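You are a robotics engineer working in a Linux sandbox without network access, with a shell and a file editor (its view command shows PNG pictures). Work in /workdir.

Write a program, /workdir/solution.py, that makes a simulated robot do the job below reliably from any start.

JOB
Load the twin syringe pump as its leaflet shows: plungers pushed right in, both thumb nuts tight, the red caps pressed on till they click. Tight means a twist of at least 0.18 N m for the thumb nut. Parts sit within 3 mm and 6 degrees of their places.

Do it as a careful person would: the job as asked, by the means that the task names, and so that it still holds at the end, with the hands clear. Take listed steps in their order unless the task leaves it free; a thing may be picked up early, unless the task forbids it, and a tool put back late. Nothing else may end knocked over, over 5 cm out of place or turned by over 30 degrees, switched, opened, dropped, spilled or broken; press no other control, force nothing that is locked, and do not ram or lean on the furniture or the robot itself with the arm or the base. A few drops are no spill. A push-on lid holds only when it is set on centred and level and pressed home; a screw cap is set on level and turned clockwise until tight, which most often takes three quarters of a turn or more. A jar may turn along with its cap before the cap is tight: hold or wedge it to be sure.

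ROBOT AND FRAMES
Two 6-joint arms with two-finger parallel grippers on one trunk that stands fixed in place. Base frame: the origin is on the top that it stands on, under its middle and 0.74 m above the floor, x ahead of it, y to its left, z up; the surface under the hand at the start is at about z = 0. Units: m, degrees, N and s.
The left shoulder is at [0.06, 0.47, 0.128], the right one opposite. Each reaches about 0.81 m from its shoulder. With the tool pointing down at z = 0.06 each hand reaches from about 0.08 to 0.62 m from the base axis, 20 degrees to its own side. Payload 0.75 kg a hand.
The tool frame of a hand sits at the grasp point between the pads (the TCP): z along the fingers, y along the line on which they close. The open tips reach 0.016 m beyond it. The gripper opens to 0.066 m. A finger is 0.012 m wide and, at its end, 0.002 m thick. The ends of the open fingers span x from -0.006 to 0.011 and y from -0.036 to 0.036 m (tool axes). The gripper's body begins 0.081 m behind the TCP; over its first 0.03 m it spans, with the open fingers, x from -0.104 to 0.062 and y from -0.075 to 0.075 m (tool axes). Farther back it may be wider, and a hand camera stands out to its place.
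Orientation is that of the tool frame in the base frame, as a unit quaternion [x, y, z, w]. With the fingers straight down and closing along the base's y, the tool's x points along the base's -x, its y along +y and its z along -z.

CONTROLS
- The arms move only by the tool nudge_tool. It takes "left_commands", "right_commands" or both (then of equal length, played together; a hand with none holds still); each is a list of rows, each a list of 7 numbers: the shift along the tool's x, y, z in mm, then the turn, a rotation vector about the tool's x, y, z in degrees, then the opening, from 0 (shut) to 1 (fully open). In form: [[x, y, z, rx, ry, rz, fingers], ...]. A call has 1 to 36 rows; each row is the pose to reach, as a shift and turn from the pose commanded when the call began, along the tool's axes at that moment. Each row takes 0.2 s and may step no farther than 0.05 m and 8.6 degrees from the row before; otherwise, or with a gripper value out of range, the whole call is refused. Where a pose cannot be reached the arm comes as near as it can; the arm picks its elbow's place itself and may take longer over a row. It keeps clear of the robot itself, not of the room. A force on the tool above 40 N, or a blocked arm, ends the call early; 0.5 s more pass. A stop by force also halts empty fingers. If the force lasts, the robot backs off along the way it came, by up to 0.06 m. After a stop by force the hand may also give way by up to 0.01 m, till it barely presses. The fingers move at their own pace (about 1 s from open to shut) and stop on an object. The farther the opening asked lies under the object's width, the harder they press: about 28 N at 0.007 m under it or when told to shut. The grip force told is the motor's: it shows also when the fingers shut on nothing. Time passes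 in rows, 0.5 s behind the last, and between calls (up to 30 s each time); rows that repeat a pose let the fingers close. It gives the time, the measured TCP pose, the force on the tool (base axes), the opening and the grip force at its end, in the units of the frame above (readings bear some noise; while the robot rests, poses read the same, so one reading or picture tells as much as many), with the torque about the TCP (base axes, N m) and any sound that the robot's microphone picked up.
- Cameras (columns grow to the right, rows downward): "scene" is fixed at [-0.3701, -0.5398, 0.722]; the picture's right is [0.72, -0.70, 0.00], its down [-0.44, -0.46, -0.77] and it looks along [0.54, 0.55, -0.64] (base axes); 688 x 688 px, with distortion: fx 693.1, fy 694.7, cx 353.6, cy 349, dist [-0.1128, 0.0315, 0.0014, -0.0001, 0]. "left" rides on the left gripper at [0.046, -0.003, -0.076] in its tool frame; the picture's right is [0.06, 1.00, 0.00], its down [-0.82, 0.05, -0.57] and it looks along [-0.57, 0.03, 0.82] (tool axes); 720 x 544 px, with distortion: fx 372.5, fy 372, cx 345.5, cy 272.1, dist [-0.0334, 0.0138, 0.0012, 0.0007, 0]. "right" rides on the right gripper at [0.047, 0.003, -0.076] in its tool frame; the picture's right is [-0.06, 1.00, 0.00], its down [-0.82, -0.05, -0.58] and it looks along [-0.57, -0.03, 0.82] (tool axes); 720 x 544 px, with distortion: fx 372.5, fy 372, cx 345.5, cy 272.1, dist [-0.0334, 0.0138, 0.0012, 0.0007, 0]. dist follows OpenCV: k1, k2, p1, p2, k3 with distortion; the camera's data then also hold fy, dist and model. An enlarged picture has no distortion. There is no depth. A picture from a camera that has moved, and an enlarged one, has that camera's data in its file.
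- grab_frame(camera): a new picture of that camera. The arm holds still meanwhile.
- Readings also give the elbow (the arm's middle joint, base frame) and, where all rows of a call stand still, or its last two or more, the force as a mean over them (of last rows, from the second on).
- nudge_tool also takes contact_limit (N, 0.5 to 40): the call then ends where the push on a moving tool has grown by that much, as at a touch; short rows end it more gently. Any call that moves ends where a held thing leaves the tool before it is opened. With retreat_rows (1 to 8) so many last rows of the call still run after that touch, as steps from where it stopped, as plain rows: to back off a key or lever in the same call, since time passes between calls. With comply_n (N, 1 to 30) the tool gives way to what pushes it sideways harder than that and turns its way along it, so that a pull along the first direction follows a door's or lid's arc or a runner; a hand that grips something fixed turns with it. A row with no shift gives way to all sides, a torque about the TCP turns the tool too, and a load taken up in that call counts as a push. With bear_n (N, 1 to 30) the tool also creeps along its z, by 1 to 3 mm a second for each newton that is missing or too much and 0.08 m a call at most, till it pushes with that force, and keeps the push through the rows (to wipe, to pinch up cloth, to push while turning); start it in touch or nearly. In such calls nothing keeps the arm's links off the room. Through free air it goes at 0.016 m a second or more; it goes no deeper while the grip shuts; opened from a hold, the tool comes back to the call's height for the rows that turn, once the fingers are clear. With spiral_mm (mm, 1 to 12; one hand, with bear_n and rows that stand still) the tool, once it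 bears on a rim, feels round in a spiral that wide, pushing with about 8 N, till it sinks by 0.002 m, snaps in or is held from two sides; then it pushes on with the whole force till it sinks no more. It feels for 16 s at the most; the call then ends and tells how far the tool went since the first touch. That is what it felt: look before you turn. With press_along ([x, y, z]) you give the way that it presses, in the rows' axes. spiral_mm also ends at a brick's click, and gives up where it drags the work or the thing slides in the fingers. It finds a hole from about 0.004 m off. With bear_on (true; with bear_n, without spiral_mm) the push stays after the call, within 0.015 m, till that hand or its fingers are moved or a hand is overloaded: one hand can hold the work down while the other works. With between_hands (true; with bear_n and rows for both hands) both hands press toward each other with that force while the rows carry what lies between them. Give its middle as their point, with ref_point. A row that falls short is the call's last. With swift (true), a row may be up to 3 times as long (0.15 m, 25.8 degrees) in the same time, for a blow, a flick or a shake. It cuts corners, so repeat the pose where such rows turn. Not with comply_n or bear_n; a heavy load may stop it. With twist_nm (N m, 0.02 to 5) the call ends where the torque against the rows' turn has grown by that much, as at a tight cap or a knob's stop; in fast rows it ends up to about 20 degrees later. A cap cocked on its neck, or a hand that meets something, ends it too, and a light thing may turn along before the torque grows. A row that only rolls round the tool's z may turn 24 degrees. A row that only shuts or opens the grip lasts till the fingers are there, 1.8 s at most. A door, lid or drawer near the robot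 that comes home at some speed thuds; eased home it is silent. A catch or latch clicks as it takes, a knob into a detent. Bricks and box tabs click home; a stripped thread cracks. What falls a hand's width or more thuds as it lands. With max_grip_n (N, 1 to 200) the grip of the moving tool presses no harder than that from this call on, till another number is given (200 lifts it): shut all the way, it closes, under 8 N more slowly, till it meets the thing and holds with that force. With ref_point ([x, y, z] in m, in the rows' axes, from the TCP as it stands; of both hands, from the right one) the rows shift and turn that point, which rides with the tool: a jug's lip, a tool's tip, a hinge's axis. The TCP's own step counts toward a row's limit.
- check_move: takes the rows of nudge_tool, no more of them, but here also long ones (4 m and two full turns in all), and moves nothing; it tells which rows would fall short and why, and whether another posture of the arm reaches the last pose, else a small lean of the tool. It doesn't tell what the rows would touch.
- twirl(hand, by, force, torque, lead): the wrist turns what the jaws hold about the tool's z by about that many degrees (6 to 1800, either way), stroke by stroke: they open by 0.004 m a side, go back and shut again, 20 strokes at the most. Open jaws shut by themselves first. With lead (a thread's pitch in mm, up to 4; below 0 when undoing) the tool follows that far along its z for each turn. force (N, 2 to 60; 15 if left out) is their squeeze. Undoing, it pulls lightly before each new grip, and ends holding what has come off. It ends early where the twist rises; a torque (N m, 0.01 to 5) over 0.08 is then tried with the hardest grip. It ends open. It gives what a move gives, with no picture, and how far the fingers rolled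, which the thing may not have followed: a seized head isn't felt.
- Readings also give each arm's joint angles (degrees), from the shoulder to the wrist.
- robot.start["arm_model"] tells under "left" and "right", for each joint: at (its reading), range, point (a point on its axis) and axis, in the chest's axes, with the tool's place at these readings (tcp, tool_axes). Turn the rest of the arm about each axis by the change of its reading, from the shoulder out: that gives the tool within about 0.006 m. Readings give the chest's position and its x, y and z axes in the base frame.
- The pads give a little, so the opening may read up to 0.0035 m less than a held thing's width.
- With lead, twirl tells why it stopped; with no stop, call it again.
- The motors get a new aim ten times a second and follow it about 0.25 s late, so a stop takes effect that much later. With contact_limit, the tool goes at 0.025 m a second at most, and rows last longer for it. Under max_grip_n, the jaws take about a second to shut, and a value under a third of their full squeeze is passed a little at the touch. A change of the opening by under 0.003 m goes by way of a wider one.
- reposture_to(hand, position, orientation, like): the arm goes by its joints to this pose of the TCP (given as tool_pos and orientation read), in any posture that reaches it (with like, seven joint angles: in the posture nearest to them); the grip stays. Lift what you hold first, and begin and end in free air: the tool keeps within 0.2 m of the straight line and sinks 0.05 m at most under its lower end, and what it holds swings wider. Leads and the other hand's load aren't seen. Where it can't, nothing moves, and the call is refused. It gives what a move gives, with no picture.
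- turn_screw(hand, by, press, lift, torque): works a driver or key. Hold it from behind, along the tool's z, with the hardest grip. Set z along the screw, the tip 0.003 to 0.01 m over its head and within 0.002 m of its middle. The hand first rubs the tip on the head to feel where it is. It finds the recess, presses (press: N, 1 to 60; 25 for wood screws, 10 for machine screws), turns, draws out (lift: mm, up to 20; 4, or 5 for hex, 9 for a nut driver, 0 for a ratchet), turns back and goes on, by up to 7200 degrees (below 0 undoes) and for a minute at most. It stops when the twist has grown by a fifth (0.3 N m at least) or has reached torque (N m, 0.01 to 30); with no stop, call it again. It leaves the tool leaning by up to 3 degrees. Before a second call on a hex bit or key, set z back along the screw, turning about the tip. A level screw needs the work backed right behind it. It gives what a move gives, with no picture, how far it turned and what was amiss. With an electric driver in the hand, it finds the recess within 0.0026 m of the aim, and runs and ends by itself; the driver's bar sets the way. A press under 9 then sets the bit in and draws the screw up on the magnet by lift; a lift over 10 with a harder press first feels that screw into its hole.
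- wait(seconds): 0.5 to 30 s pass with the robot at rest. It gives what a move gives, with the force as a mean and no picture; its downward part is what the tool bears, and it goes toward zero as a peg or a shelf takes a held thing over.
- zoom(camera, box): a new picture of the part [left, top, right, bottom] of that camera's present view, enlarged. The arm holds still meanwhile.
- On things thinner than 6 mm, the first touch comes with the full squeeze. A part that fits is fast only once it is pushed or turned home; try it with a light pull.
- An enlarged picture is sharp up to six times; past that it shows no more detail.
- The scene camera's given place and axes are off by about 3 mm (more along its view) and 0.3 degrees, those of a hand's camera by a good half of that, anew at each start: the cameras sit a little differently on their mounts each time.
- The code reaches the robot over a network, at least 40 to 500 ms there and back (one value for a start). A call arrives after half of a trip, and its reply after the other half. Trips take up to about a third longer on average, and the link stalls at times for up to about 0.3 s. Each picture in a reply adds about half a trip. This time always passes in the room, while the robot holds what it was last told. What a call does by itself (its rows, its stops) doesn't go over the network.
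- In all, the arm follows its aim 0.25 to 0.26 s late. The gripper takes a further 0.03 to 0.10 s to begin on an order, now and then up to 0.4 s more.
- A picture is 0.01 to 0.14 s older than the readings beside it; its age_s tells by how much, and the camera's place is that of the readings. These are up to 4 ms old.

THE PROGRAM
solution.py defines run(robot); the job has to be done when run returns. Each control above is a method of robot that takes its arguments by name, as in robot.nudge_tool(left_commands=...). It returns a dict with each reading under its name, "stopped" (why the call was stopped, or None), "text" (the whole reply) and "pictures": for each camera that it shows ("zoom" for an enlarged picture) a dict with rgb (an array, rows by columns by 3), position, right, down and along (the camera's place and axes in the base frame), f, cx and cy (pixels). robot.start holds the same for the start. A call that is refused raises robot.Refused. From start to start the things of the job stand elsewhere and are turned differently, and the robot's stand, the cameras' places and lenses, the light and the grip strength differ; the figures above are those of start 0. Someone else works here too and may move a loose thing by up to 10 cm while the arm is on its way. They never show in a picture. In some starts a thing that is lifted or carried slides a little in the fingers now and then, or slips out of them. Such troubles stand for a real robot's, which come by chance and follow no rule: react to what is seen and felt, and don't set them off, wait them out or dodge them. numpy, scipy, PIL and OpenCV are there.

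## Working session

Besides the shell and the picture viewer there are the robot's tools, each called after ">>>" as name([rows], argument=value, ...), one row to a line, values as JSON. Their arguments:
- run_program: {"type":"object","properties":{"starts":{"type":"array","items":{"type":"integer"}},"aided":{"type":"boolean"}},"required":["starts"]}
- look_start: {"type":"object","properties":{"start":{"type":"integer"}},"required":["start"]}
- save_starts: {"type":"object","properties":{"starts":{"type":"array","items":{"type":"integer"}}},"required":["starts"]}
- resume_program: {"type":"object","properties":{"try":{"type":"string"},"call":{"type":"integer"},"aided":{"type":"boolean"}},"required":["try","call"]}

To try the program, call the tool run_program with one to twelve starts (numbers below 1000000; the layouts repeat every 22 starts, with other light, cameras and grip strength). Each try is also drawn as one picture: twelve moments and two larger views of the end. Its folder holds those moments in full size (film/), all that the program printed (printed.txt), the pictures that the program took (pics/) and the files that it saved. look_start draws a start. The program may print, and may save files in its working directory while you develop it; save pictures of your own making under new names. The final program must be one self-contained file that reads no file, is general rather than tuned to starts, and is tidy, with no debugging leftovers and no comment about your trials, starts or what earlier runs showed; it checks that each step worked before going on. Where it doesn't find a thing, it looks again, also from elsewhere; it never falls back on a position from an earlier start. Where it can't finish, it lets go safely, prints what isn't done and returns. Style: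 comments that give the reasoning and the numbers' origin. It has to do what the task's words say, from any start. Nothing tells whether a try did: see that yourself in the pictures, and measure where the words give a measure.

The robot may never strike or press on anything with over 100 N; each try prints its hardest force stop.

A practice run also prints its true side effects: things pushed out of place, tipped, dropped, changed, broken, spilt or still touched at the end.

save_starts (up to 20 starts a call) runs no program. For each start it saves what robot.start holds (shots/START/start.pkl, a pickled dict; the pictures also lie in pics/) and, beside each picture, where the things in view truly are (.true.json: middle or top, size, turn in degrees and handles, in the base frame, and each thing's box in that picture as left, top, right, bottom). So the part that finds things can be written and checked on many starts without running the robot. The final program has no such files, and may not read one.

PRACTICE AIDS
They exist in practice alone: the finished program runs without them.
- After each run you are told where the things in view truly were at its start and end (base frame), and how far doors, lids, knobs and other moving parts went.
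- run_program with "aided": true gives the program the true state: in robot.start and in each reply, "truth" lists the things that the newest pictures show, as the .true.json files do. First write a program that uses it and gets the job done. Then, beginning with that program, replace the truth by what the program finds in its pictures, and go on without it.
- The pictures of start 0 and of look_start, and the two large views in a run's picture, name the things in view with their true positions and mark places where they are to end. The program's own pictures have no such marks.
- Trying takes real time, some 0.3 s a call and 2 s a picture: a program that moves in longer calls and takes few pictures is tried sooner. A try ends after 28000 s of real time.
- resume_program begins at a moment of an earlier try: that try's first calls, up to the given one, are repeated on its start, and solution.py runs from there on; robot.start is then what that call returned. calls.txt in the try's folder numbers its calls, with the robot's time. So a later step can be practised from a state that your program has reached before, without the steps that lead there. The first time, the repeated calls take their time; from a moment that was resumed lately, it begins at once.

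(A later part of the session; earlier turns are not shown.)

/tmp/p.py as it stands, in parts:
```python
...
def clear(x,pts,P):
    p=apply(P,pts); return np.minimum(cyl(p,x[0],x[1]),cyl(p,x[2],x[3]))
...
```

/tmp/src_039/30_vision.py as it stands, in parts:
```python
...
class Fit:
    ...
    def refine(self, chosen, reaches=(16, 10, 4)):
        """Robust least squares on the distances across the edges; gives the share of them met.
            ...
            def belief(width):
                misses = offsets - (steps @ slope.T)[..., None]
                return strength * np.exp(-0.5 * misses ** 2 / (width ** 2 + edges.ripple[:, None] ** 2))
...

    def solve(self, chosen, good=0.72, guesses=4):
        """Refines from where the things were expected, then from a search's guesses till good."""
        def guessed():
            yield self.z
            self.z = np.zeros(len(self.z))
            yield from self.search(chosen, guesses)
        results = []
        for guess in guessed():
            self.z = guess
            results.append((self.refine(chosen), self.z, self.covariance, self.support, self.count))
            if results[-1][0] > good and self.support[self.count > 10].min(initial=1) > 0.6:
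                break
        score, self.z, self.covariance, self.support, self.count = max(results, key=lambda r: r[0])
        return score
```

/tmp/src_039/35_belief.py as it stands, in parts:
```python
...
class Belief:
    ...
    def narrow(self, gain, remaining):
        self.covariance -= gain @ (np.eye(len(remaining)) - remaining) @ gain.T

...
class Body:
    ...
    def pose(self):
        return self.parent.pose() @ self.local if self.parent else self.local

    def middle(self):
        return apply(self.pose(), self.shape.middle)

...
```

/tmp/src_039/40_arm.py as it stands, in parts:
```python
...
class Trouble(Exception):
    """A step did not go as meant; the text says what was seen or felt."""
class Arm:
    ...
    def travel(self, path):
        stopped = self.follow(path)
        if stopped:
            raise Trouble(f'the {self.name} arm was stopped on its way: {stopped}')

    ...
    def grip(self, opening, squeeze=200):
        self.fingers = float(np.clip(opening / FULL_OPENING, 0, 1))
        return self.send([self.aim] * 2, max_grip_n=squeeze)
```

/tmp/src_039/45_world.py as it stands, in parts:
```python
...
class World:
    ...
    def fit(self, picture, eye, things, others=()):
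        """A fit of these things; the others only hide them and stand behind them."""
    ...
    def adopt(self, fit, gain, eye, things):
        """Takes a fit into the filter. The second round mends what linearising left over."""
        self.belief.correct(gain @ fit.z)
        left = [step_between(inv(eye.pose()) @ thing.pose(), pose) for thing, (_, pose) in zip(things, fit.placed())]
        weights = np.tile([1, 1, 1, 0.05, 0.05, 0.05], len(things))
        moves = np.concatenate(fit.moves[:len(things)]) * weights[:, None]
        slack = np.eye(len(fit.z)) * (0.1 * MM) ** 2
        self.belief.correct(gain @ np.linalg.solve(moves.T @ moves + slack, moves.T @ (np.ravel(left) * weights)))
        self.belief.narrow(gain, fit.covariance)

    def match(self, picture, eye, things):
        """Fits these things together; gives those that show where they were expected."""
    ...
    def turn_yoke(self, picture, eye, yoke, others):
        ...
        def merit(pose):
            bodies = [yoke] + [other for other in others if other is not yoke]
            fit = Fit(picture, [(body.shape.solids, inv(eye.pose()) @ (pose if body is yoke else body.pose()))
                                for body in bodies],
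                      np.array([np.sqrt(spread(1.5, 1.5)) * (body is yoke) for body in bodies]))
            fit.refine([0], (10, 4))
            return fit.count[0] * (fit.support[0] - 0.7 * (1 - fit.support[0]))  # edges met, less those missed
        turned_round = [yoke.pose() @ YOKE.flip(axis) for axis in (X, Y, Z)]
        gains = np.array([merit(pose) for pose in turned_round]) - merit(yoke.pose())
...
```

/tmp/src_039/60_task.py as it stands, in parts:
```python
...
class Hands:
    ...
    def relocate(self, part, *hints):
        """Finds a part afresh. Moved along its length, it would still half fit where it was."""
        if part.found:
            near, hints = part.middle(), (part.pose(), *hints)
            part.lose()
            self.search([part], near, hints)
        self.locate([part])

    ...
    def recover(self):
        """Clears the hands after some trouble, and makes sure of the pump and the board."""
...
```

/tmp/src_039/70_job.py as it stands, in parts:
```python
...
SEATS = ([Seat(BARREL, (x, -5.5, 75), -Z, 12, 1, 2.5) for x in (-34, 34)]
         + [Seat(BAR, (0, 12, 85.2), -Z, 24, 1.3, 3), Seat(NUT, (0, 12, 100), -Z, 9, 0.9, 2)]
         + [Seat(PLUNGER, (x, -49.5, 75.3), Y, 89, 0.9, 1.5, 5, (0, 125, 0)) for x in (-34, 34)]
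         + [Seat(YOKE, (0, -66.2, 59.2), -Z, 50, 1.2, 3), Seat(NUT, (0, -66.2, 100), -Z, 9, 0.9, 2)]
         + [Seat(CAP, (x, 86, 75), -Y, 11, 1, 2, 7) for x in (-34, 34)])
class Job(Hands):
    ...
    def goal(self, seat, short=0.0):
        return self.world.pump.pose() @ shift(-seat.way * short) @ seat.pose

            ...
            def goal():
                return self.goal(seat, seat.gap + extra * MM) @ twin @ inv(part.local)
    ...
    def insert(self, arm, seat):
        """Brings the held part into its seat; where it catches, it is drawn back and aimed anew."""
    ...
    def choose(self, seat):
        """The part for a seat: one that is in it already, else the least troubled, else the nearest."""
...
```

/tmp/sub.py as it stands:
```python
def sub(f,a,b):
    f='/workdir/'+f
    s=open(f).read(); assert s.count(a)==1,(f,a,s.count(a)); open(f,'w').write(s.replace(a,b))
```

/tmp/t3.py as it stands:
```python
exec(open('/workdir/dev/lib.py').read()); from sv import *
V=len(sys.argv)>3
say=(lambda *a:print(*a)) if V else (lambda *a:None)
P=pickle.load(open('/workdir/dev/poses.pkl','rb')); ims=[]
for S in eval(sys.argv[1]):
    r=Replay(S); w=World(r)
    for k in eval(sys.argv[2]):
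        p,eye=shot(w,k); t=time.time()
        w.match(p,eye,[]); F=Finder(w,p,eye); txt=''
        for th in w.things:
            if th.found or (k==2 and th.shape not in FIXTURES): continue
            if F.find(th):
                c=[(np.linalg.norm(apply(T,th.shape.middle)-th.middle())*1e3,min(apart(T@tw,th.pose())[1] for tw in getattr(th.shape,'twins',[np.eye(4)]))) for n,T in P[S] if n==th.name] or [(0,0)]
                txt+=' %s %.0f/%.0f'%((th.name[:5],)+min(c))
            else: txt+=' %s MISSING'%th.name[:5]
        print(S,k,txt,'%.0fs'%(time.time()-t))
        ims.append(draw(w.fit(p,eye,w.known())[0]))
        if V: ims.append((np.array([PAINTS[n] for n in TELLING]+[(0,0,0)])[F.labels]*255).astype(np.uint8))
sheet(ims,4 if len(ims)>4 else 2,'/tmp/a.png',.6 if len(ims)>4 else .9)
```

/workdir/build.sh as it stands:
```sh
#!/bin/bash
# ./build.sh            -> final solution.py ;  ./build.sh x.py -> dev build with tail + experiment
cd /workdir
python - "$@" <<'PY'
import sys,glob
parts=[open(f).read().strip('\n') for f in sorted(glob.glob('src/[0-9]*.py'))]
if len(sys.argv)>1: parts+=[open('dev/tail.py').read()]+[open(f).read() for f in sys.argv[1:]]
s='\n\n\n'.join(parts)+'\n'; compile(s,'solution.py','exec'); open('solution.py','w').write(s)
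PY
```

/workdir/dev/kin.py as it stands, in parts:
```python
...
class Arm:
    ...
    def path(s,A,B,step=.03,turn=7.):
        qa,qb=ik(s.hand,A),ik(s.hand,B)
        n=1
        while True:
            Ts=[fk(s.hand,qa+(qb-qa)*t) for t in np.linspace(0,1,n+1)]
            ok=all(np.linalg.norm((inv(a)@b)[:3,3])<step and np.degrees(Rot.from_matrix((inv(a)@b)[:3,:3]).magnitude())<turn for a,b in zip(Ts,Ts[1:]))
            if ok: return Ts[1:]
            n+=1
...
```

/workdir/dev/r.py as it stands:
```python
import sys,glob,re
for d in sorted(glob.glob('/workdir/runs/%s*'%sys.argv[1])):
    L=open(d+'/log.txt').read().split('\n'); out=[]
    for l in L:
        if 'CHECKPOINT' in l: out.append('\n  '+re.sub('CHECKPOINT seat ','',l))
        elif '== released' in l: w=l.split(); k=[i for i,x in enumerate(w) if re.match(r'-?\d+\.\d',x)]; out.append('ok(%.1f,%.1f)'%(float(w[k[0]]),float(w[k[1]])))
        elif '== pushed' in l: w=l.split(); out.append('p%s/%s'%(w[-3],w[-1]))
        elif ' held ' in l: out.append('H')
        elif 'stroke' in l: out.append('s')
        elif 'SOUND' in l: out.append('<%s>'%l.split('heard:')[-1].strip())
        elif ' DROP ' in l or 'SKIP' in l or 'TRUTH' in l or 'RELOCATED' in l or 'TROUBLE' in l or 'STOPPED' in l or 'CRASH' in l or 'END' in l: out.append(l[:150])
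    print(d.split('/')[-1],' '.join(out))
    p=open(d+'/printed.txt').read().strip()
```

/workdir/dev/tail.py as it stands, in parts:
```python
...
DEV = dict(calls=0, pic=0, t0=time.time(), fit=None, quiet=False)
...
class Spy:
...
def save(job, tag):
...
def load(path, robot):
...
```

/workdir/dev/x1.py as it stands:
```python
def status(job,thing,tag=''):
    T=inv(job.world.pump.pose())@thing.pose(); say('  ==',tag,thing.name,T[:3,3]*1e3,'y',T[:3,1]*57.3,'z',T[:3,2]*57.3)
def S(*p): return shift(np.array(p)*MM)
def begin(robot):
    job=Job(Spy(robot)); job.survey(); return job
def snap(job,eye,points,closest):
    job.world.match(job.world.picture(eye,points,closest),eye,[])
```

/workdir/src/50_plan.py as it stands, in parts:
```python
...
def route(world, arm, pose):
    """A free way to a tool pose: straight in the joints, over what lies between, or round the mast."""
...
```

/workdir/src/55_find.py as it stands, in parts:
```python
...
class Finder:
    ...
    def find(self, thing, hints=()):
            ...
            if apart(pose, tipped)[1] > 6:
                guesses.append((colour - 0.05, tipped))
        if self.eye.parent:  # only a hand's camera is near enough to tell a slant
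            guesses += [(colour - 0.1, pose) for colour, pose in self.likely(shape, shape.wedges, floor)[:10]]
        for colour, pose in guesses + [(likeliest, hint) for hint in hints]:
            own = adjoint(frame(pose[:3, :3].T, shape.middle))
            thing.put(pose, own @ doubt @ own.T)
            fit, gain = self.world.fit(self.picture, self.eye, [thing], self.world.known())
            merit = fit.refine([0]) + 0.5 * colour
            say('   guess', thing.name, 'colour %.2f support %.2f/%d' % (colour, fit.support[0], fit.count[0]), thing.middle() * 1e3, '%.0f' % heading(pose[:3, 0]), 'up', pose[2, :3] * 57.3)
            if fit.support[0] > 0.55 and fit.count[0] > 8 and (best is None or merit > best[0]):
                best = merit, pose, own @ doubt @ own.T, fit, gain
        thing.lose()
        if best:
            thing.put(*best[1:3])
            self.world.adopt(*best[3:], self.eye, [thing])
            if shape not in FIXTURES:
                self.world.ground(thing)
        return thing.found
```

```bash
cd /workdir; cat > dev/x7.py <<'EOF'
# drop lab: the job without tightening, with one or two drops at each seat
import random
_run=run; _step=Job.step; _go=Hands.go
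NUT_TRAVEL=0
Job.tighten=lambda *a:None
def go_(s,arm,pose):
    k=len(s.done)
    if arm.load and k in DEV['plan'] and random.random()<.7 and not DEV.get('recovering'):
        DEV['plan'].remove(k); path=route(s.world,arm,pose); cut=random.randrange(1,len(path)+1)
        arm.travel(path[:cut]); say('DROP',arm.load.name,'row',cut,'of',len(path),'at',arm.load.middle()*1e3)
        arm.grip(arm.width+.008); arm.grip(0)
        DEV['tries'][k]=0; s.troubles.clear()
        raise Trouble('test drop')
    _go(s,arm,pose)
Hands.go=go_
_recover=Hands.recover
def recover_(s):
    DEV['recovering']=True
    try: _recover(s)
    finally: DEV['recovering']=False
Hands.recover=recover_
def truth(tag,name):
    r=DEV['robot'].grab_frame(camera='scene'); key={'barrel':'barrel','cap':'tip cap','yoke':'yoke'}.get(name,name)
    say('TRUTH',tag,[(np.round(np.array(t['centre'])*1e3).tolist(),t.get('yaw'),t.get('tilt')) for t in r.get('truth',[]) if key in t['name']])
_relocate=Hands.relocate
def relocate_(s,part,*h):
    truth('before',part.name); _relocate(s,part,*h); T=part.pose(); say('RELOCATED',part.name,part.middle()*1e3,'up in its axes',T[2,:3]*100)
Hands.relocate=relocate_
def step_(s):
    k=len(s.done); DEV['tries'][k]+=1
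    if DEV['calls']>1500: DEV['plan']=[]; raise Trouble('dev cap')
    if DEV['tries'][k]>3 or (k in (4,8) and 0 in DEV['skipped']) or (k in (5,9) and 1 in DEV['skipped']):
        say('SKIP seat',k); DEV['skipped'].append(k)
        part=s.troubled or s.choose(SEATS[k]); s.recover(); s.done.append(part); s.troubled=None; return
    save(s,'seat %d %s'%(k,SEATS[k].shape.name)); _step(s)
Job.step=step_
_review=Job.review
def review_(s,part):
    if set(DEV['skipped'])&{0,1}: s.recover(); s.relocate(part,s.goal(SEATS[len(s.done)]))
    else: _review(s,part)
Job.review=review_
def run(robot):
    random.seed(str(robot.start['left_tool_pos'])+SEED)
    DEV['plan']=[0,1,2,2,3,3,4,5,6,6,7,7,8,9]; DEV['tries']=collections.Counter(); DEV['skipped']=[]; DEV['robot']=Spy(robot)
    try: _run(DEV['robot'])
    except Exception:
        import traceback; say('CRASH',traceback.format_exc()); raise
    say('END')
SEED='b'
EOF
cat > /tmp/e.py <<'EOF'
import sys; sys.path.insert(0,'/workdir/dev')
from sub import sub
sub('src/45_world.py','''            self.belief.narrow(gain, fit.covariance)
        return fit
''','''            self.belief.narrow(gain, fit.covariance)
''')
sub('src/55_find.py','''            merit = fit.refine([0]) + 0.5 * colour
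''','''            fit.refine([0])
            merit = fit.net(0) * (1 + 2 * colour)
''')
sub('src/45_world.py','''            return fit.count[0] * (fit.support[0] - 0.7 * (1 - fit.support[0]))  # edges met, less those missed
''','''            return fit.net(0)
''')
sub('src/30_vision.py','''    def solve(self, chosen''','''    def net(self, i):
        """The edge points of a thing that are met, less those missed: some are missed for poor light."""
        return self.count[i] * (self.support[i] - 0.7 * (1 - self.support[i]))

    def solve(self, chosen''')
EOF
python /tmp/e.py; (python /tmp/t3.py 'range(0,6)' '[2,3]' > /tmp/o1.txt 2>&1 &) ; python /tmp/t3.py 'range(6,11)' '[2,3]' > /tmp/o2.txt 2>&1; sleep 30; cat /tmp/o1.txt /tmp/o2.txt | grep -v '^[0-9]* 2'
```

```text
0 3  barre 8/1 barre 8/0 plung 8/0 plung 8/0 clamp 8/1 yoke 9/0 cap 8/180 cap 8/176 thumb 9/5 thumb 10/1 22s
1 3  barre 8/0 barre 8/0 plung 8/1 plung 8/1 clamp 8/1 yoke 7/1 cap 7/178 cap 7/178 thumb 7/5 thumb 8/4 18s
2 3  barre 9/1 barre 9/1 plung 8/1 plung 8/1 clamp 7/0 yoke 7/0 cap 6/174 cap 6/176 thumb 6/0 thumb 10/11 18s
3 3  barre 13/0 barre 13/0 plung 13/1 plung 13/1 clamp 12/1 yoke 12/180 cap 12/1 cap 12/4 thumb 12/5 thumb 12/2 18s
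4 3  barre 5/1 barre 6/0 plung 5/1 plung 4/1 clamp 2/8 yoke MISSING cap 2/176 cap 2/3 thumb 1/0 thumb 142/5 15s
5 3  barre 6/1 barre 6/1 plung 6/1 plung 6/1 clamp 5/1 yoke 4/1 cap 5/5 cap 5/9 thumb 5/1 thumb 5/1 15s
6 3  barre 4/1 barre 5/1 plung 3/1 plung 3/0 clamp 3/1 yoke MISSING cap 3/179 cap 3/175 thumb 4/2 thumb 11/3 22s
7 3  barre 5/0 barre 5/1 plung 5/0 plung 5/1 clamp 4/1 yoke 5/1 cap 4/176 cap 5/3 thumb 5/5 thumb 5/7 19s
8 3  barre 7/1 barre 6/1 plung 5/2 plung 5/0 clamp 6/0 yoke 6/1 cap 5/179 cap 5/178 thumb 5/3 thumb 6/10 19s
9 3  barre 6/1 barre 6/0 plung 6/1 plung 6/1 clamp 5/1 yoke 4/2 cap 6/1 cap 6/3 thumb 5/3 thumb 5/0 18s
10 3  barre 7/1 barre 7/0 plung 6/0 plung 7/1 clamp 5/1 yoke 6/0 cap 6/2 cap MISSING thumb 6/2 thumb 6/1 14s
```

```bash
cd /workdir; ./build.sh dev/x1.py dev/x7.py
```

```text
(no output)
```

>>> run_program(starts=[22,32,23,29], aided=true)

```text
start 22: the program ran to its end; ended at 1895 s after 839 calls; force stops 0; side effects: none; picture: runs/040_start22/film.png
truly, at the start (base frame, m): syringe pump middle [0.18, 0.12, 0.056], turned -90.0 degrees; syringe barrel middle [0.08, -0.114, 0.029], turned -95.0 degrees; plunger middle [0.185, -0.116, 0.029], turned -94.0 degrees; syringe barrel middle [0.13, -0.113, 0.029], turned -93.0 degrees; plunger middle [0.235, -0.116, 0.029], turned -78.0 degrees; clamp bar middle [-0.011, -0.247, 0.005], turned -135.0 degrees; pusher yoke middle [0.332, -0.216, 0.017], turned 94.0 degrees; tip cap middle [0.08, -0.225, 0.029], turned 0.0 degrees; thumb nut middle [0.161, -0.234, 0.017], turned -99.0 degrees; tip cap middle [0.125, -0.225, 0.029], turned 0.0 degrees; thumb nut middle [0.256, -0.271, 0.017], turned 79.0 degrees; red collection tube middle [0.355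, -0.552, 0.043], turned -90.0 degrees; green collection tube middle [0.399, -0.552, 0.043], turned -90.0 degrees; blue collection tube middle [0.311, -0.552, 0.043], turned -90.0 degrees; vacuum gauge middle [0.449, -0.552, 0.03], turned -90.0 degrees; extraction cartridge middle [0.355, -0.598, 0.043], turned -90.0 degrees
truly, at the end (base frame, m): syringe pump middle [0.18, 0.12, 0.056], turned -90.0 degrees; syringe barrel middle [0.214, 0.164, 0.082], turned -174.0 degrees; plunger middle [0.146, 0.133, 0.081], turned -89.0 degrees; syringe barrel middle [0.146, 0.164, 0.082], turned -69.0 degrees; plunger middle [0.205, -0.008, 0.061], turned -106.0 degrees; clamp bar middle [0.18, 0.132, 0.096], turned -90.0 degrees; pusher yoke middle [0.18, 0.062, 0.083], turned -90.0 degrees; tip cap middle [0.146, 0.216, 0.082], turned 0.0 degrees; tip cap middle [0.214, 0.216, 0.082], turned -180.0 degrees; thumb nut middle [0.18, 0.132, 0.113], turned 148.0 degrees; blue collection tube middle [0.311, -0.552, 0.043], turned -90.0 degrees; red collection tube middle [0.355, -0.552, 0.043], turned -90.0 degrees; yellow collection tube middle [0.267, -0.552, 0.043], turned -90.0 degrees; extraction cartridge middle [0.313, -0.599, 0.043], turned -90.0 degrees; extraction cartridge middle [0.355, -0.598, 0.043], turned -90.0 degrees; extraction cartridge middle [0.269, -0.599, 0.043], turned -90.0 degrees
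trying again: test drop
trying again: test drop
trying again: test drop
trying again: not found: plunger
trying again: not found: plunger
trying again: not found: plunger
trying again: test drop
trying again: test drop
trying again: the picture does not show the thumb nut as expected
trying again: the picture does not show the thumb nut as expected
trying again: the picture does not show the thumb nut as expected
trying again: test drop

start 32: the program ran to its end; ended at 2044 s after 948 calls; force stops 1, the hardest at 43 N; side effects: none; picture: runs/040_start32/film.png
truly, at the start (base frame, m): syringe pump middle [0.18, 0.12, 0.056], turned -90.0 degrees; syringe barrel middle [0.08, -0.114, 0.029], turned -94.0 degrees; plunger middle [0.185, -0.117, 0.029], turned -83.0 degrees; syringe barrel middle [0.13, -0.114, 0.029], turned -93.0 degrees; plunger middle [0.235, -0.117, 0.029], turned -71.0 degrees; clamp bar middle [0.085, -0.292, 0.015], turned 85.0 degrees; pusher yoke middle [0.232, -0.339, 0.027], turned -38.0 degrees; tip cap middle [0.08, -0.225, 0.029], turned 0.0 degrees; thumb nut middle [0.185, -0.225, 0.017], turned 90.0 degrees; tip cap middle [0.125, -0.225, 0.029], turned 0.0 degrees; thumb nut middle [0.308, -0.246, 0.007], turned -35.0 degrees; yellow collection tube middle [0.267, -0.552, 0.043], turned -90.0 degrees; blue collection tube middle [0.311, -0.552, 0.043], turned -90.0 degrees; red collection tube middle [0.355, -0.552, 0.043], turned -90.0 degrees; extraction cartridge middle [0.269, -0.599, 0.043], turned -90.0 degrees; extraction cartridge middle [0.313, -0.599, 0.043], turned -90.0 degrees
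truly, at the end (base frame, m): syringe pump middle [0.18, 0.12, 0.056], turned -90.0 degrees; syringe barrel middle [0.214, 0.164, 0.082], turned -157.0 degrees; plunger middle [0.146, 0.132, 0.081], turned -90.0 degrees; syringe barrel middle [0.146, 0.164, 0.082], turned -66.0 degrees; plunger middle [0.214, 0.132, 0.081], turned -113.0 degrees; clamp bar middle [0.18, 0.131, 0.096], turned -90.0 degrees; pusher yoke middle [0.18, 0.061, 0.083], turned -90.0 degrees; tip cap middle [0.146, 0.216, 0.082], turned 0.0 degrees; thumb nut middle [0.18, 0.054, 0.114], turned -1.0 degrees; tip cap middle [0.214, 0.216, 0.082], turned -180.0 degrees; thumb nut middle [0.18, 0.132, 0.113], turned 126.0 degrees; blue collection tube middle [0.311, -0.552, 0.043], turned -90.0 degrees; red collection tube middle [0.355, -0.552, 0.043], turned -90.0 degrees; yellow collection tube middle [0.267, -0.552, 0.043], turned -90.0 degrees; extraction cartridge middle [0.313, -0.599, 0.043], turned -90.0 degrees; extraction cartridge middle [0.355, -0.598, 0.043], turned -90.0 degrees
trying again: test drop
trying again: test drop
trying again: test drop
trying again: test drop
trying again: the picture does not show the thumb nut as expected
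trying again: the right arm was stopped on its way: stopped in row 8 (right hand): the held thing left the tool; the commanded pose is now the measured one
trying again: test drop
trying again: the picture does not show the thumb nut as expected
trying again: test drop
trying again: test drop
trying again: the fingers have not closed on the cap
trying again: test drop
trying again: the left arm was stopped on its way: stopped in row 1 (left hand): the force on the tool passed its limit at 43 N (the readings are from after the stop); the commanded pose is now the measured one

start 23: the program ran to its end; ended at 2452 s after 1139 calls; force stops 0; side effects: none; picture: runs/040_start23/film.png
truly, at the start (base frame, m): syringe pump middle [0.18, 0.12, 0.056], turned -90.0 degrees; syringe barrel middle [0.08, -0.114, 0.029], turned -96.0 degrees; plunger middle [0.185, -0.117, 0.029], turned -102.0 degrees; syringe barrel middle [0.13, -0.114, 0.029], turned -94.0 degrees; plunger middle [0.235, -0.117, 0.029], turned -87.0 degrees; clamp bar middle [0.065, -0.335, 0.015], turned 134.0 degrees; pusher yoke middle [0.221, -0.421, 0.017], turned 69.0 degrees; tip cap middle [0.08, -0.225, 0.029], turned 0.0 degrees; thumb nut middle [0.168, -0.226, 0.017], turned -76.0 degrees; tip cap middle [0.125, -0.225, 0.029], turned 0.0 degrees; thumb nut middle [0.326, -0.27, 0.007], turned 10.0 degrees; green collection tube middle [0.399, -0.552, 0.043], turned -90.0 degrees; red collection tube middle [0.355, -0.552, 0.043], turned -90.0 degrees; vacuum gauge middle [0.449, -0.552, 0.03], turned -90.0 degrees; extraction cartridge middle [0.399, -0.6, 0.043], turned -90.0 degrees; extraction cartridge middle [0.355, -0.598, 0.043], turned -90.0 degrees
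truly, at the end (base frame, m): syringe pump middle [0.18, 0.12, 0.056], turned -90.0 degrees; syringe barrel middle [0.146, 0.164, 0.082], turned -92.0 degrees; plunger middle [0.214, 0.132, 0.081], turned 0.0 degrees; syringe barrel middle [0.214, 0.164, 0.082], turned 180.0 degrees; plunger middle [0.146, 0.132, 0.081], turned -90.0 degrees; clamp bar middle [0.404, -0.234, 0.005], turned -106.0 degrees; pusher yoke middle [0.18, 0.061, 0.083], turned -90.0 degrees; tip cap middle [0.146, 0.216, 0.082], turned 0.0 degrees; thumb nut middle [0.18, 0.132, 0.113], turned -2.0 degrees; tip cap middle [0.214, 0.216, 0.082], turned 180.0 degrees; thumb nut middle [0.18, 0.054, 0.114], turned 180.0 degrees; blue collection tube middle [0.311, -0.552, 0.043], turned -90.0 degrees; red collection tube middle [0.355, -0.552, 0.043], turned -90.0 degrees; yellow collection tube middle [0.267, -0.552, 0.043], turned -90.0 degrees; extraction cartridge middle [0.313, -0.599, 0.043], turned -90.0 degrees; extraction cartridge middle [0.355, -0.598, 0.043], turned -90.0 degrees
trying again: test drop
trying again: test drop
trying again: test drop
trying again: test drop
trying again: no hand can take the clamp bar as it lies
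trying again: no hand can take the clamp bar as it lies
trying again: no hand can take the clamp bar as it lies
trying again: test drop
trying again: test drop
trying again: test drop
trying again: test drop
trying again: there is no free way for the right arm
trying again: test drop
trying again: the right arm was stopped on its way: stopped in row 8 (right hand): the held thing left the tool; the commanded pose is now the measured one
trying again: test drop
trying again: the picture does not show the yoke as expected
trying again: the picture does not show the thumb nut as expected
trying again: test drop
trying again: test drop
trying again: test drop
trying again: test drop

start 29: the program ran to its end; ended at 2631 s after 1127 calls; force stops 0; side effects: none; picture: runs/040_start29/film.png
truly, at the start (base frame, m): syringe pump middle [0.18, 0.12, 0.056], turned -90.0 degrees; syringe barrel middle [0.08, -0.114, 0.029], turned -95.0 degrees; plunger middle [0.185, -0.117, 0.029], turned -94.0 degrees; syringe barrel middle [0.13, -0.114, 0.029], turned -93.0 degrees; plunger middle [0.235, -0.117, 0.029], turned -77.0 degrees; clamp bar middle [-0.01, -0.246, 0.005], turned -59.0 degrees; pusher yoke middle [0.33, -0.188, 0.017], turned 88.0 degrees; tip cap middle [0.08, -0.225, 0.029], turned 0.0 degrees; thumb nut middle [0.185, -0.225, 0.017], turned 90.0 degrees; tip cap middle [0.125, -0.225, 0.029], turned 0.0 degrees; thumb nut middle [0.259, -0.26, 0.017], turned 108.0 degrees; parts board middle [0.16, -0.205, 0.013], turned -90.0 degrees; blue collection tube middle [0.311, -0.552, 0.043], turned -90.0 degrees; yellow collection tube middle [0.267, -0.552, 0.043], turned -90.0 degrees; red collection tube middle [0.355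, -0.552, 0.043], turned -90.0 degrees; syringe pump leaflet middle [0.436, 0.156, 0.133], turned -90.0 degrees
truly, at the end (base frame, m): syringe pump middle [0.18, 0.12, 0.056], turned -90.0 degrees; syringe barrel middle [0.146, 0.166, 0.082], turned -100.0 degrees; plunger middle [0.146, 0.135, 0.081], turned -179.0 degrees; syringe barrel middle [0.214, 0.164, 0.082], turned 180.0 degrees; plunger middle [0.214, 0.132, 0.081], turned 180.0 degrees; clamp bar middle [0.18, 0.132, 0.096], turned -91.0 degrees; pusher yoke middle [0.18, 0.062, 0.083], turned -90.0 degrees; tip cap middle [0.214, 0.216, 0.082], turned 0.0 degrees; thumb nut middle [0.18, 0.132, 0.113], turned -163.0 degrees; tip cap middle [0.118, -0.105, 0.021], turned -98.0 degrees; thumb nut middle [0.18, 0.054, 0.114], turned -120.0 degrees; blue collection tube middle [0.311, -0.552, 0.043], turned -90.0 degrees; red collection tube middle [0.355, -0.552, 0.043], turned -90.0 degrees; extraction cartridge middle [0.313, -0.599, 0.043], turned -90.0 degrees; extraction cartridge middle [0.355, -0.598, 0.043], turned -90.0 degrees; yellow collection tube middle [0.267, -0.552, 0.043], turned -90.0 degrees
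trying again: test drop
trying again: the picture does not show the barrel as expected
trying again: test drop
trying again: test drop
trying again: test drop
trying again: test drop
trying again: test drop
trying again: test drop
trying again: test drop
trying again: test drop
trying again: test drop
trying again: the cap does not show clearly
trying again: the cap does not show clearly
trying again: the cap does not show clearly
trying again: test drop
```

```bash
cd /workdir; python dev/r.py 040 | cut -c1-420
```

```text
040_start22 
  [24] 0 barrel H [48] DROP barrel row 14 of 16 at [151. 161. 162.] [50] TROUBLE test drop 
  [50] 0 barrel [54] TRUTH before [([80.0, -114.0, 29.0], -92.0, 90), ([146.0, 165.0, 82.0], -177.0, 90)] [60] RELOCATED barrel [150.7 164.   81. ] up in its axes [  2.3  -0.1 100. ] p-0.2/0.5 ok(-0.7,0.3) 
  [78] 1 barrel H p0.3/0.5 ok(0.9,0.1) 
  [122] 2 clamp bar H H p0.4/0.2 ok(1.4,0.1) 
  [191] 3 thumb nut H H [239] DROP thumb nut row 6 of 12 at [241.6  34.1 135.9] [241] TROUBLE test drop 
  [241] 3 thumb nut [246] TRUTH before [([323.0, -1.0, 7.0], 17.0, 0), ([256.0, -271.0, 17.0], 79.0, 0)] [252] RELOCATED thumb nut [328.3  -1.6   7.2] up in its axes [ -0.   -0.1 100. ] H H p-1.6/0.5 ok(-1.5,0.2) 
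  [311] 4 plunger H p30.4/0.6 p-1.5/0.8 ok(-1.3,0.9) 
  [359] 5 plunger H [371] DROP plunger row 10 of 10 at [216.4   9.3  84. ] [373] TROUBLE test drop 
  [373] 5 plunger [378] TRUTH before [([146.0, 135.0, 81.0], -91.0, 90), ([205.0, -8.0, 61.0], -105.0, 26)] [431] TROUBLE not found: plunger 
  [431] 5 plunger [434] TRUTH before [([146.0, 135.0, 81.0], -91.0, 90), ([205.0, -8.0, 61.0], -105.0, 26)] [467] TROUBLE not found: plunger 
  [467] 5 plunger [470] TRUTH before [([146.0, 135.0, 81.0], -91.0, 90), ([205.0, -8.0, 61.0], -105.0, 26)] [503] TROUBLE not found: plunger [503] SKIP seat 5 
  [505] 6 yoke H [519] DROP yoke row 6 of 36 at [ 337.3 -217.6  197.8] <thud> [521] TROUBLE test drop 
  [521] 6 yoke [525] TRUTH before [([331.0, -266.0, 17.0], 121.0, 0)] [531] RELOCATED yoke [ 339.7 -267.5   18.7] up in its axes [-0.3 -4.2 99.9] H p2.2/1.0 ok(0.2,0.5) 
  [586] 7 thumb nut H H [628] DROP thumb nut row 3 of 14 at [305.3   1.1  92.6] [630] TROUBLE test drop 
  [630] 7 thumb nut [635] TRUTH before [([180.0, 132.0, 113.0], 148.0, 0)] [653] RELOCATED thumb nut [ 134.5 -233.8   26. ] up in its axes [-2.6 96.  27.8] [656] TROUBLE the picture does not show the thumb nut as expected 
  [656] 7 thumb nut [660] TRUTH before [([180.0, 132.0, 113.0], 148.0, 0)] [666] RELOCATED thumb nut [ 134.6 -235.7   32.9] up in its axes [-2.6 94.7 32.2] [669] TROUBLE the picture does not show the thumb nut as expected 
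  [669] 7 thumb nut [673] TRUTH before [([180.0, 132.0, 113.0], 148.0, 0)] [679] RELOCATED thumb nut [ 134.5 -237.6   37.4] up in its axes [-2.4 94.1 33.9] [682] TROUBLE the picture does not show the thumb nut as expected [682] SKIP seat 7 
  [685] 8 cap H H [728] DROP cap row 19 of 20 at [148.9 260.5  91.4] <thud> [730] TROUBLE test drop 
  [730] 8 cap [735] TRUTH before [([80.0, -225.0, 29.0], 0.0, 90), ([155.0, 285.0, 7.0], -95.0, 90)] [742] RELOCATED cap [158.5 282.7   6.2] up in its axes [ -0.5  -0.2 100. ] H H <snap> ok(-1.5,1.4) 
  [804] 9 cap H <snap> ok(-1.6,1.7) [839] END
040_start23 
  [24] 0 barrel H [43] DROP barrel row 7 of 16 at [158.    2.5 159.4] [45] TROUBLE test drop 
  [45] 0 barrel [49] TRUTH before [([80.0, -114.0, 29.0], -94.0, 90), ([147.0, -15.0, 52.0], -122.0, 20)] [55] RELOCATED barrel [152.  -19.5  51.8] up in its axes [ 2.4 93.8 34.5] H p-0.2/0.4 ok(-0.2,0.4) 
  [87] 1 barrel H [104] DROP barrel row 2 of 21 at [165.5 -13.6 121.3] [106] TROUBLE test drop 
  [106] 1 barrel [111] TRUTH before [([146.0, 164.0, 82.0], -173.0, 90), ([160.0, -17.0, 51.0], -117.0, 28)] [117] RELOCATED barrel [163.9 -20.2  50.9] up in its axes [-2.1 88.9 45.8] H p0.0/0.9 ok(0.2,0.1) 
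  [159] 2 clamp bar H [182] DROP clamp bar row 14 of 26 at [ 157.2 -134.5   88.5] [184] TROUBLE test drop 
  [184] 2 clamp bar [189] TRUTH before [([157.0, -150.0, 18.0], -18.0, 90)] [195] RELOCATED clamp bar [ 162.6 -155.    34.3] up in its axes [-7.6 99.7  0.6] H [215] DROP clamp bar row 25 of 30 at [ 405.9 -233.9  167.4] <thud> [217] TROUBLE test drop 
  [217] 2 clamp bar [221] TRUTH before [([404.0, -234.0, 5.0], -106.0, 0)] [227] RELOCATED clamp bar [ 410.8 -236.4    6. ] up in its axes [  2.4   2.  100. ] [231] TROUBLE no hand can take the clamp bar as it lies 
  [231] 2 clamp bar [234] TRUTH before [([404.0, -234.0, 5.0], -106.0, 0)] [240] RELOCATED clamp bar [ 410.6 -236.3    6.2] up in its axes [ 2.5  2.3 99.9] [244] TROUBLE no hand can take the clamp bar as it lies 
  [244] 2 clamp bar [247] TRUTH before [([404.0, -234.0, 5.0], -106.0, 0)] [253] RELOCATED clamp bar [ 410.  -236.5    6.1] up in its axes [  2.1   2.  100. ] [257] TROUBLE no hand can take the clamp bar as it lies [257] SKIP seat 2 
  [259] 3 thumb nut H [274] DROP thumb nut row 13 of 14 at [288.4 -23.2  52.7] [276] TROUBLE test drop 
  [276] 3 thumb nut [281] TRUTH before [([286.0, -17.0, 7.0], 1.0, 0), ([326.0, -270.0, 7.0], 10.0, 0)] [287] RELOCATED thumb nut [290.  -19.5   7.1] up in its axes [  0.1  -0.  100. ] H [298] DROP thumb nut row 19 of 21 at [307.8  13.8  73.2] [300] TROUBLE test drop 
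  [300] 3 thumb nut [305] TRUTH before [([286.0, -17.0, 7.0], 1.0, 0), ([327.0, -27.0, 7.0], 155.0, 180)] [311] RELOCATED thumb nut [331.2 -27.4   6.7] up in its axes [   0.    0. -100.] H p-0.7/0.2 ok(-0.7,0.1) 
  [340] 4 plunger H [357] DROP plunger row 11 of 13 at [148.1   9.1 103. ] [359] TROUBLE test drop 
  [359] 4 plunger [364] TRUTH before [([157.0, -72.0, 17.0], 5.0, 90), ([235.0, -117.0, 29.0], -6.0, 90)] [370] RELOCATED plunger [159.8 -74.7  16.2] up in its axes [ -1.9  -0.5 100. ] H p30.5/1.0 p-1.8/1.5 ok(-1.5,1.1) 
  [423] 5 plunger H [444] DROP plunger row 8 of 32 at [203.  -64.2  80.2] [446] TROUBLE test drop 
  [446] 5 plunger [451] TRUTH before [([214.0, -33.0, 14.0], -106.0, 87), ([146.0, 134.0, 81.0], -84.0, 90)] [457] RELOCATED plunger [217.9 -36.7  15.2] up in its axes [ -1.   -0.5 100. ] H [486] TROUBLE there is no free way for the right arm 
  [486] 5 plunger [507] TRUTH before [([213.0, -32.0, 14.0], -105.0, 87), ([146.0, 134.0, 81.0], -90.0, 90)] [513] RELOCATED plunger [217.  -35.4  14.5] up in its axes [-5.2 -0.  99.9] H H H p30.7/1.1 p-1.6/1.2 ok(-0.8,0.6) 
  [628] 6 yoke H [644] DROP yoke row 6 of 34 at [ 280.1 -380.   100.4] [646] TROUBLE test drop 
  [646] 6 yoke [651] TRUTH before [([332.0, -428.0, 17.0], 141.0, 0)] [657] RELOCATED yoke [ 337.  -432.7   17.4] up in its axes [  0.6   0.3 100. ] H H 
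  [666] 6 yoke [671] TRUTH before [([332.0, -423.0, 17.0], 149.0, 0)] [677] RELOCATED yoke [ 335.7 -426.6   17.9] up in its axes [  0.2  -0.7 100. ] H [688] DROP yoke row 16 of 27 at [ 320.  -115.5  181.3] <thud> [690] TROUBLE test drop 
  [690] 6 yoke [695] TRUTH before [([307.0, -141.0, 27.0], 180.0, 84)] [701] RELOCATED yoke [ 308.5 -145.1   32.5] up in its axes [  5.5 -19.3  98. ] [704] TROUBLE the picture does not show the yoke as expected 
  [704] 6 yoke [708] TRUTH before [([307.0, -141.0, 27.0], 180.0, 84)] [717] RELOCATED yoke [ 310.1 -144.3   27.7] up in its axes [-4.6 99.4 10.2] H [753] TRUTH before [([310.0, 291.0, 52.0], 89.0, 90)] [759] RELOCATED yoke [311.6 288.3  52.7] up in its axes [-100.    -0.1   -0.1] H p0.5/0.1 ok(0.8,0.4) 
  [802] 7 thumb nut H [852] TROUBLE the picture does not show the thumb nut as expected 
  [852] 7 thumb nut [856] TRUTH before [([180.0, 132.0, 113.0], -2.0, 0), ([140.0, -110.0, 17.0], 71.0, 180)] [862] RELOCATED thumb nut [ 143.  -113.3   16.9] up in its axes [  -0.4    0.2 -100. ] H [877] DROP thumb nut row 7 of 22 at [ 175.1 -137.    85.4] [879] TROUBLE test drop 
  [879] 7 thumb nut [885] TRUTH before [([180.0, 132.0, 113.0], -2.0, 0), ([150.0, -106.0, 17.0], 34.0, 0)] [891] RELOCATED thumb nut [ 151.7 -108.6   17. ] up in its axes [ -0.  -0. 100.] H [905] DROP thumb nut row 1 of 10 at [ 152.  -101.5   69.4] [907] TROUBLE test drop 
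  [907] 7 thumb nut [912] TRUTH before [([180.0, 132.0, 113.0], -2.0, 0), ([148.0, -96.0, 20.0], 25.0, 38)] [920] RELOCATED thumb nut [150.2 -99.5  20.6] up in its axes [-43.4  38.1  81.6] H H p-0.2/0.9 ok(-0.1,0.5) 
  [987] 8 cap H [1001] DROP cap row 10 of 15 at [250.6 -54.6 102.2] <thud> [1003] TROUBLE test drop 
  [1003] 8 cap [1008] TRUTH before [([80.0, -224.0, 29.0], 0.0, 90), ([267.0, -61.0, 17.0], 175.0, 90)] [1015] RELOCATED cap [270.  -62.7  18.3] up in its axes [  2.3 -41.8 -90.8] H H <snap> ok(-1.2,1.2) 
  [1074] 9 cap H [1092] DROP cap row 2 of 17 at [261.7 -61.3  64.5] [1094] TROUBLE test drop 
  [1094] 9 cap [1099] TRUTH before [([146.0, 216.0, 82.0], 0.0, 90), ([259.0, -61.0, 17.0], 168.0, 90)] [1106] RELOCATED cap [261.1 -63.3  15.7] up in its axes [  0.2  -0.2 100. ] H <snap> ok(-1.4,1.2) [1139] END
040_start29 
  [27] 0 barrel H [45] DROP barrel row 2 of 16 at [130.7 -95.8  93.6] [47] TROUBLE test drop 
  [47] 0 barrel [52] TRUTH before [([80.0, -114.0, 29.0], -78.0, 90), ([101.0, -93.0, 33.0], 36.0, 81)] [58] RELOCATED barrel [ 97.  -92.4  32.2] up in its axes [-0.3 14.9 98.9] H H p-0.6/0.9 ok(-1.0,0.8) 
  [127] 1 barrel [130] TROUBLE the picture does not show the barrel as expected 
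  [130] 1 barrel [134] TRUTH before [([146.0, 164.0, 82.0], -5.0, 90), ([106.0, -94.0, 32.0], 8.0, 81)] [140] RELOCATED barrel [103.3 -92.8  32.4] up in its axes [ 0.4 10.4 99.5] H [163] DROP barrel row 3 of 16 at [134.4 -64.4 107.9] [165] TROUBLE test drop 
  [165] 1 barrel [170] TRUTH before [([146.0, 164.0, 82.0], -17.0, 90), ([108.0, -44.0, 20.0], 137.0, 108)] [176] RELOCATED barrel [104.9 -43.2  21. ] up in its axes [ -3.6 -22.7  97.3] H p0.0/0.6 ok(0.2,0.4) 
  [224] 2 clamp bar H [240] DROP clamp bar row 17 of 19 at [273.3 -16.5  76.3] [242] TROUBLE test drop 
  [242] 2 clamp bar [247] TRUTH before [([287.0, 3.0, 5.0], -162.0, 180)] [253] RELOCATED clamp bar [284.5   4.8   4.5] up in its axes [-0.5  3.8 99.9] H H p0.6/0.7 ok(1.3,0.6) 
  [321] 3 thumb nut H [336] DROP thumb nut row 6 of 12 at [ 158.2 -116.4   68.8] [338] TROUBLE test drop 
  [338] 3 thumb nut [343] TRUTH before [([159.0, -118.0, 17.0], 112.0, 0), ([259.0, -260.0, 17.0], 108.0, 0)] [349] RELOCATED thumb nut [ 156.5 -117.1   17.4] up in its axes [ -0.  -0. 100.] H [361] DROP thumb nut row 6 of 16 at [ 222.6 -145.7   80.5] [363] TROUBLE test drop 
  [363] 3 thumb nut [368] TRUTH before [([159.0, -118.0, 17.0], 112.0, 0), ([214.0, -118.0, 17.0], -125.0, 0)] [380] RELOCATED thumb nut [ 212.2 -117.1   16.9] up in its axes [ -0.   -0.1 100. ] H H p-1.1/0.0 ok(-0.8,0.3) 
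  [439] 4 plunger H p29.6/1.0 p-1.7/0.8 ok(-1.5,0.9) 
  [492] 5 plunger H [504] DROP plunger row 10 of 10 at [210.8  11.5  83.9] [506] TROUBLE test drop 
  [506] 5 plunger [511] TRUTH before [([146.0, 135.0, 81.0], -179.0, 90), ([148.0, -27.0, 9.0], -92.0, 92)] [517] RELOCATED plunger [146.6 -25.7   8.6] up in its axes [-0.1 -3.3 99.9] H H p28.1/0.6 p-1.5/0.7 ok(-1.4,0.7) 
  [599] 6 yoke H [620] DROP yoke row 31 of 35 at [203.   45.6 167.5] [622] TROUBLE test drop 
  [622] 6 yoke [627] TRUTH before [([302.0, 128.0, 22.0], 98.0, 90)] [635] RELOCATED yoke [300.6 131.1  23.2] up in its axes [  1.  -99.8  -6.2] H [655] DROP yoke row 10 of 21 at [311.1 302.3 160.6] [657] TROUBLE test drop 
  [657] 6 yoke [661] TRUTH before [([301.0, 311.0, 22.0], -17.0, 90)] [667] RELOCATED yoke [297.6 313.3  23.9] up in its axes [ -0.5 100.   -0.7] H H [728] TRUTH before [([286.0, -35.0, 22.0], -44.0, 90)] [734] RELOCATED yoke [282.5 -34.4  27.3] up in its axes [ 0.4 99.9 -4.8] H H [798] TRUTH before [([287.0, 338.0, 52.0], -90.0, 90)] [804] RELOCATED yoke [283.8 339.7  52.6] up in its axes [100.    0.   -0.1] H p0.1/
  [844] 7 thumb nut H [857] DROP thumb nut row 1 of 13 at [ 209.4 -111.7   71.6] [859] TROUBLE test drop 
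  [859] 7 thumb nut [864] TRUTH before [([180.0, 132.0, 113.0], -163.0, 0), ([212.0, -113.0, 17.0], -134.0, 0)] [870] RELOCATED thumb nut [ 208.4 -111.5   17.4] up in its axes [ -0.1  -0.  100. ] H p-0.4/0.3 ok(-0.3,0.2) 
  [912] 8 cap H [927] DROP cap row 7 of 11 at [114.3 -86.2  73.9] [929] TROUBLE test drop 
  [929] 8 cap [934] TRUTH before [([80.0, -226.0, 29.0], 0.0, 90), ([118.0, -105.0, 21.0], -98.0, 0)] [965] TROUBLE the cap does not show clearly 
  [965] 8 cap [969] TRUTH before [([80.0, -226.0, 29.0], 0.0, 90), ([118.0, -105.0, 21.0], -98.0, 0)] [1000] TROUBLE the cap does not show clearly 
  [1000] 8 cap [1004] TRUTH before [([80.0, -226.0, 29.0], 0.0, 90), ([118.0, -105.0, 21.0], -98.0, 0)] [1035] TROUBLE the cap does not show clearly [1035] SKIP seat 8 
  [1038] 9 cap H [1050] DROP cap row 4 of 16 at [ 106.6 -162.4   98.5] [1052] TROUBLE test drop 
  [1052] 9 cap [1057] TRUTH before [([118.0, -166.0, 17.0], -1.0, 90), ([118.0, -105.0, 21.0], -98.0, 0)] [1064] RELOCATED cap [ 114.3 -164.1   16.7] up in its axes [ 4.1 -0.3 99.9] H H <snap> ok(-1.4,0.9) [1127] END
040_start32 
  [20] 0 barrel H p-0.0/0.5 ok(0.1,0.5) 
  [56] 1 barrel H [81] DROP barrel row 15 of 17 at [222.5 159.  164. ] [83] TROUBLE test drop 
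  [83] 1 barrel [87] TRUTH before [([214.0, 164.0, 82.0], -1.0, 90), ([146.0, 164.0, 82.0], 0.0, 90)] [93] RELOCATED barrel [223.5 160.7  81.8] up in its axes [  0.3   0.8 100. ] p-0.2/1.0 ok(-1.4,0.8) 
  [111] 2 clamp bar H [128] DROP clamp bar row 8 of 24 at [ 139.2 -181.9  106.5] [130] TROUBLE test drop 
  [130] 2 clamp bar [135] TRUTH before [([138.0, -174.0, 23.0], 134.0, 10)] [141] RELOCATED clamp bar [ 145.1 -177.4   23.7] up in its axes [-19.3  -2.2  98.1] H H [192] DROP clamp bar row 16 of 16 at [187.  131.2 157.3] [194] TROUBLE test drop 
  [194] 2 clamp bar [198] TRUTH before [([175.0, 132.0, 102.0], -92.0, 11)] [204] RELOCATED clamp bar [183.8 130.  102.6] up in its axes [16.6  1.7 98.6] p0.1/0.5 ok(0.6,0.3) 
  [240] 3 thumb nut H [253] DROP thumb nut row 10 of 13 at [290.6 -25.1  91.5] <thud> [255] TROUBLE test drop 
  [255] 3 thumb nut [260] TRUTH before [([291.0, -2.0, 7.0], 136.0, 180), ([308.0, -246.0, 7.0], -35.0, 0)] [266] RELOCATED thumb nut [299.5  -5.9   6.7] up in its axes [  -0.   -0. -100.] H [298] TROUBLE the picture does not show the thumb nut as expected 
  [298] 3 thumb nut [302] TRUTH before [([291.0, -2.0, 7.0], 136.0, 180), ([81.0, 62.0, 7.0], -48.0, 0)] [308] RELOCATED thumb nut [89.8 59.8  7.1] up in its axes [ -0.   0. 100.] H H p-1.7/0.6 ok(-1.6,0.2) 
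  [382] 4 plunger H p27.7/0.7 p-1.7/1.4 ok(-1.5,1.5) 
  [434] 5 plunger H p28.6/0.8 p-1.8/1.8 ok(-1.5,1.6) 
  [480] 6 yoke H H 
  [491] 6 yoke [496] TRUTH before [([229.0, -341.0, 27.0], -39.0, 0)] [502] RELOCATED yoke [ 237.8 -344.1   27. ] up in its axes [ -0.2  -0.3 100. ] H p1.3/0.5 ok(0.4,0.2) 
  [540] 7 thumb nut H [562] DROP thumb nut row 15 of 37 at [274.5 -50.4  82. ] [564] TROUBLE test drop 
  [564] 7 thumb nut [569] TRUTH before [([317.0, -64.0, 7.0], -128.0, 180), ([180.0, 132.0, 113.0], 126.0, 0)] [575] RELOCATED thumb nut [326.  -68.1   6.6] up in its axes [   0.   -0. -100.] H [613] TROUBLE the picture does not show the thumb nut as expected 
  [613] 7 thumb nut [617] TRUTH before [([117.0, -108.0, 17.0], 164.0, 180), ([180.0, 132.0, 113.0], 126.0, 0)] [623] RELOCATED thumb nut [ 125.7 -112.8   16.8] up in its axes [   0.    0. -100.] H [651] DROP thumb nut row 25 of 27 at [ 251.9 -115.3   98.2] [653] TROUBLE test drop 
  [653] 7 thumb nut [658] TRUTH before [([253.0, -129.0, 17.0], -16.0, 0), ([180.0, 132.0, 113.0], 126.0, 0)] [664] RELOCATED thumb nut [ 261.6 -132.6   16.7] up in its axes [ -0.1  -2.2 100. ] H p-0.6/0.4 ok(0.2,0.2) 
  [705] 8 cap H [718] DROP cap row 12 of 14 at [296.4 -34.3  61.8] [720] TROUBLE test drop 
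  [720] 8 cap [725] TRUTH before [([80.0, -226.0, 29.0], 0.0, 90), ([279.0, -34.0, 7.0], -175.0, 90)] [732] RELOCATED cap [286.8 -36.    8.8] up in its axes [ -7.2 -39.8 -91.4] H H <snap> ok(-1.5,2.2) 
  [799] 9 cap H [814] TROUBLE the fingers have not closed on the cap 
  [814] 9 cap [819] TRUTH before [([146.0, 216.0, 82.0], 0.0, 90), ([286.0, -33.0, 6.0], -175.0, 90)] [826] RELOCATED cap [294.8 -36.6   7.2] up in its axes [  4.9   5.7 -99.7] H [845] DROP cap row 14 of 18 at [237.7 233.6 136.7] [847] TROUBLE test drop 
  [847] 9 cap [852] TRUTH before [([146.0, 216.0, 82.0], 0.0, 90)] [859] RELOCATED cap [239.6 201.8  58.1] up in its axes [-4.3 13.1 99. ] [865] STOPPED nudge_tool stopped in row 1 (left hand): the force on the tool passed its limit at 43 N (the readings are from after the stop); the comm [865] TROUBLE the left arm was stopped on its way: stopped in row 1 (left hand): the force on the tool passed its limit at 43 N (t
  [865] 9 cap [869] TRUTH before [([146.0, 216.0, 82.0], 0.0, 90)] [876] RELOCATED cap [239.6 202.   57. ] up in its axes [-3.2  5.1 99.8] H H <snap> ok(-1.4,1.4) [948] END
```

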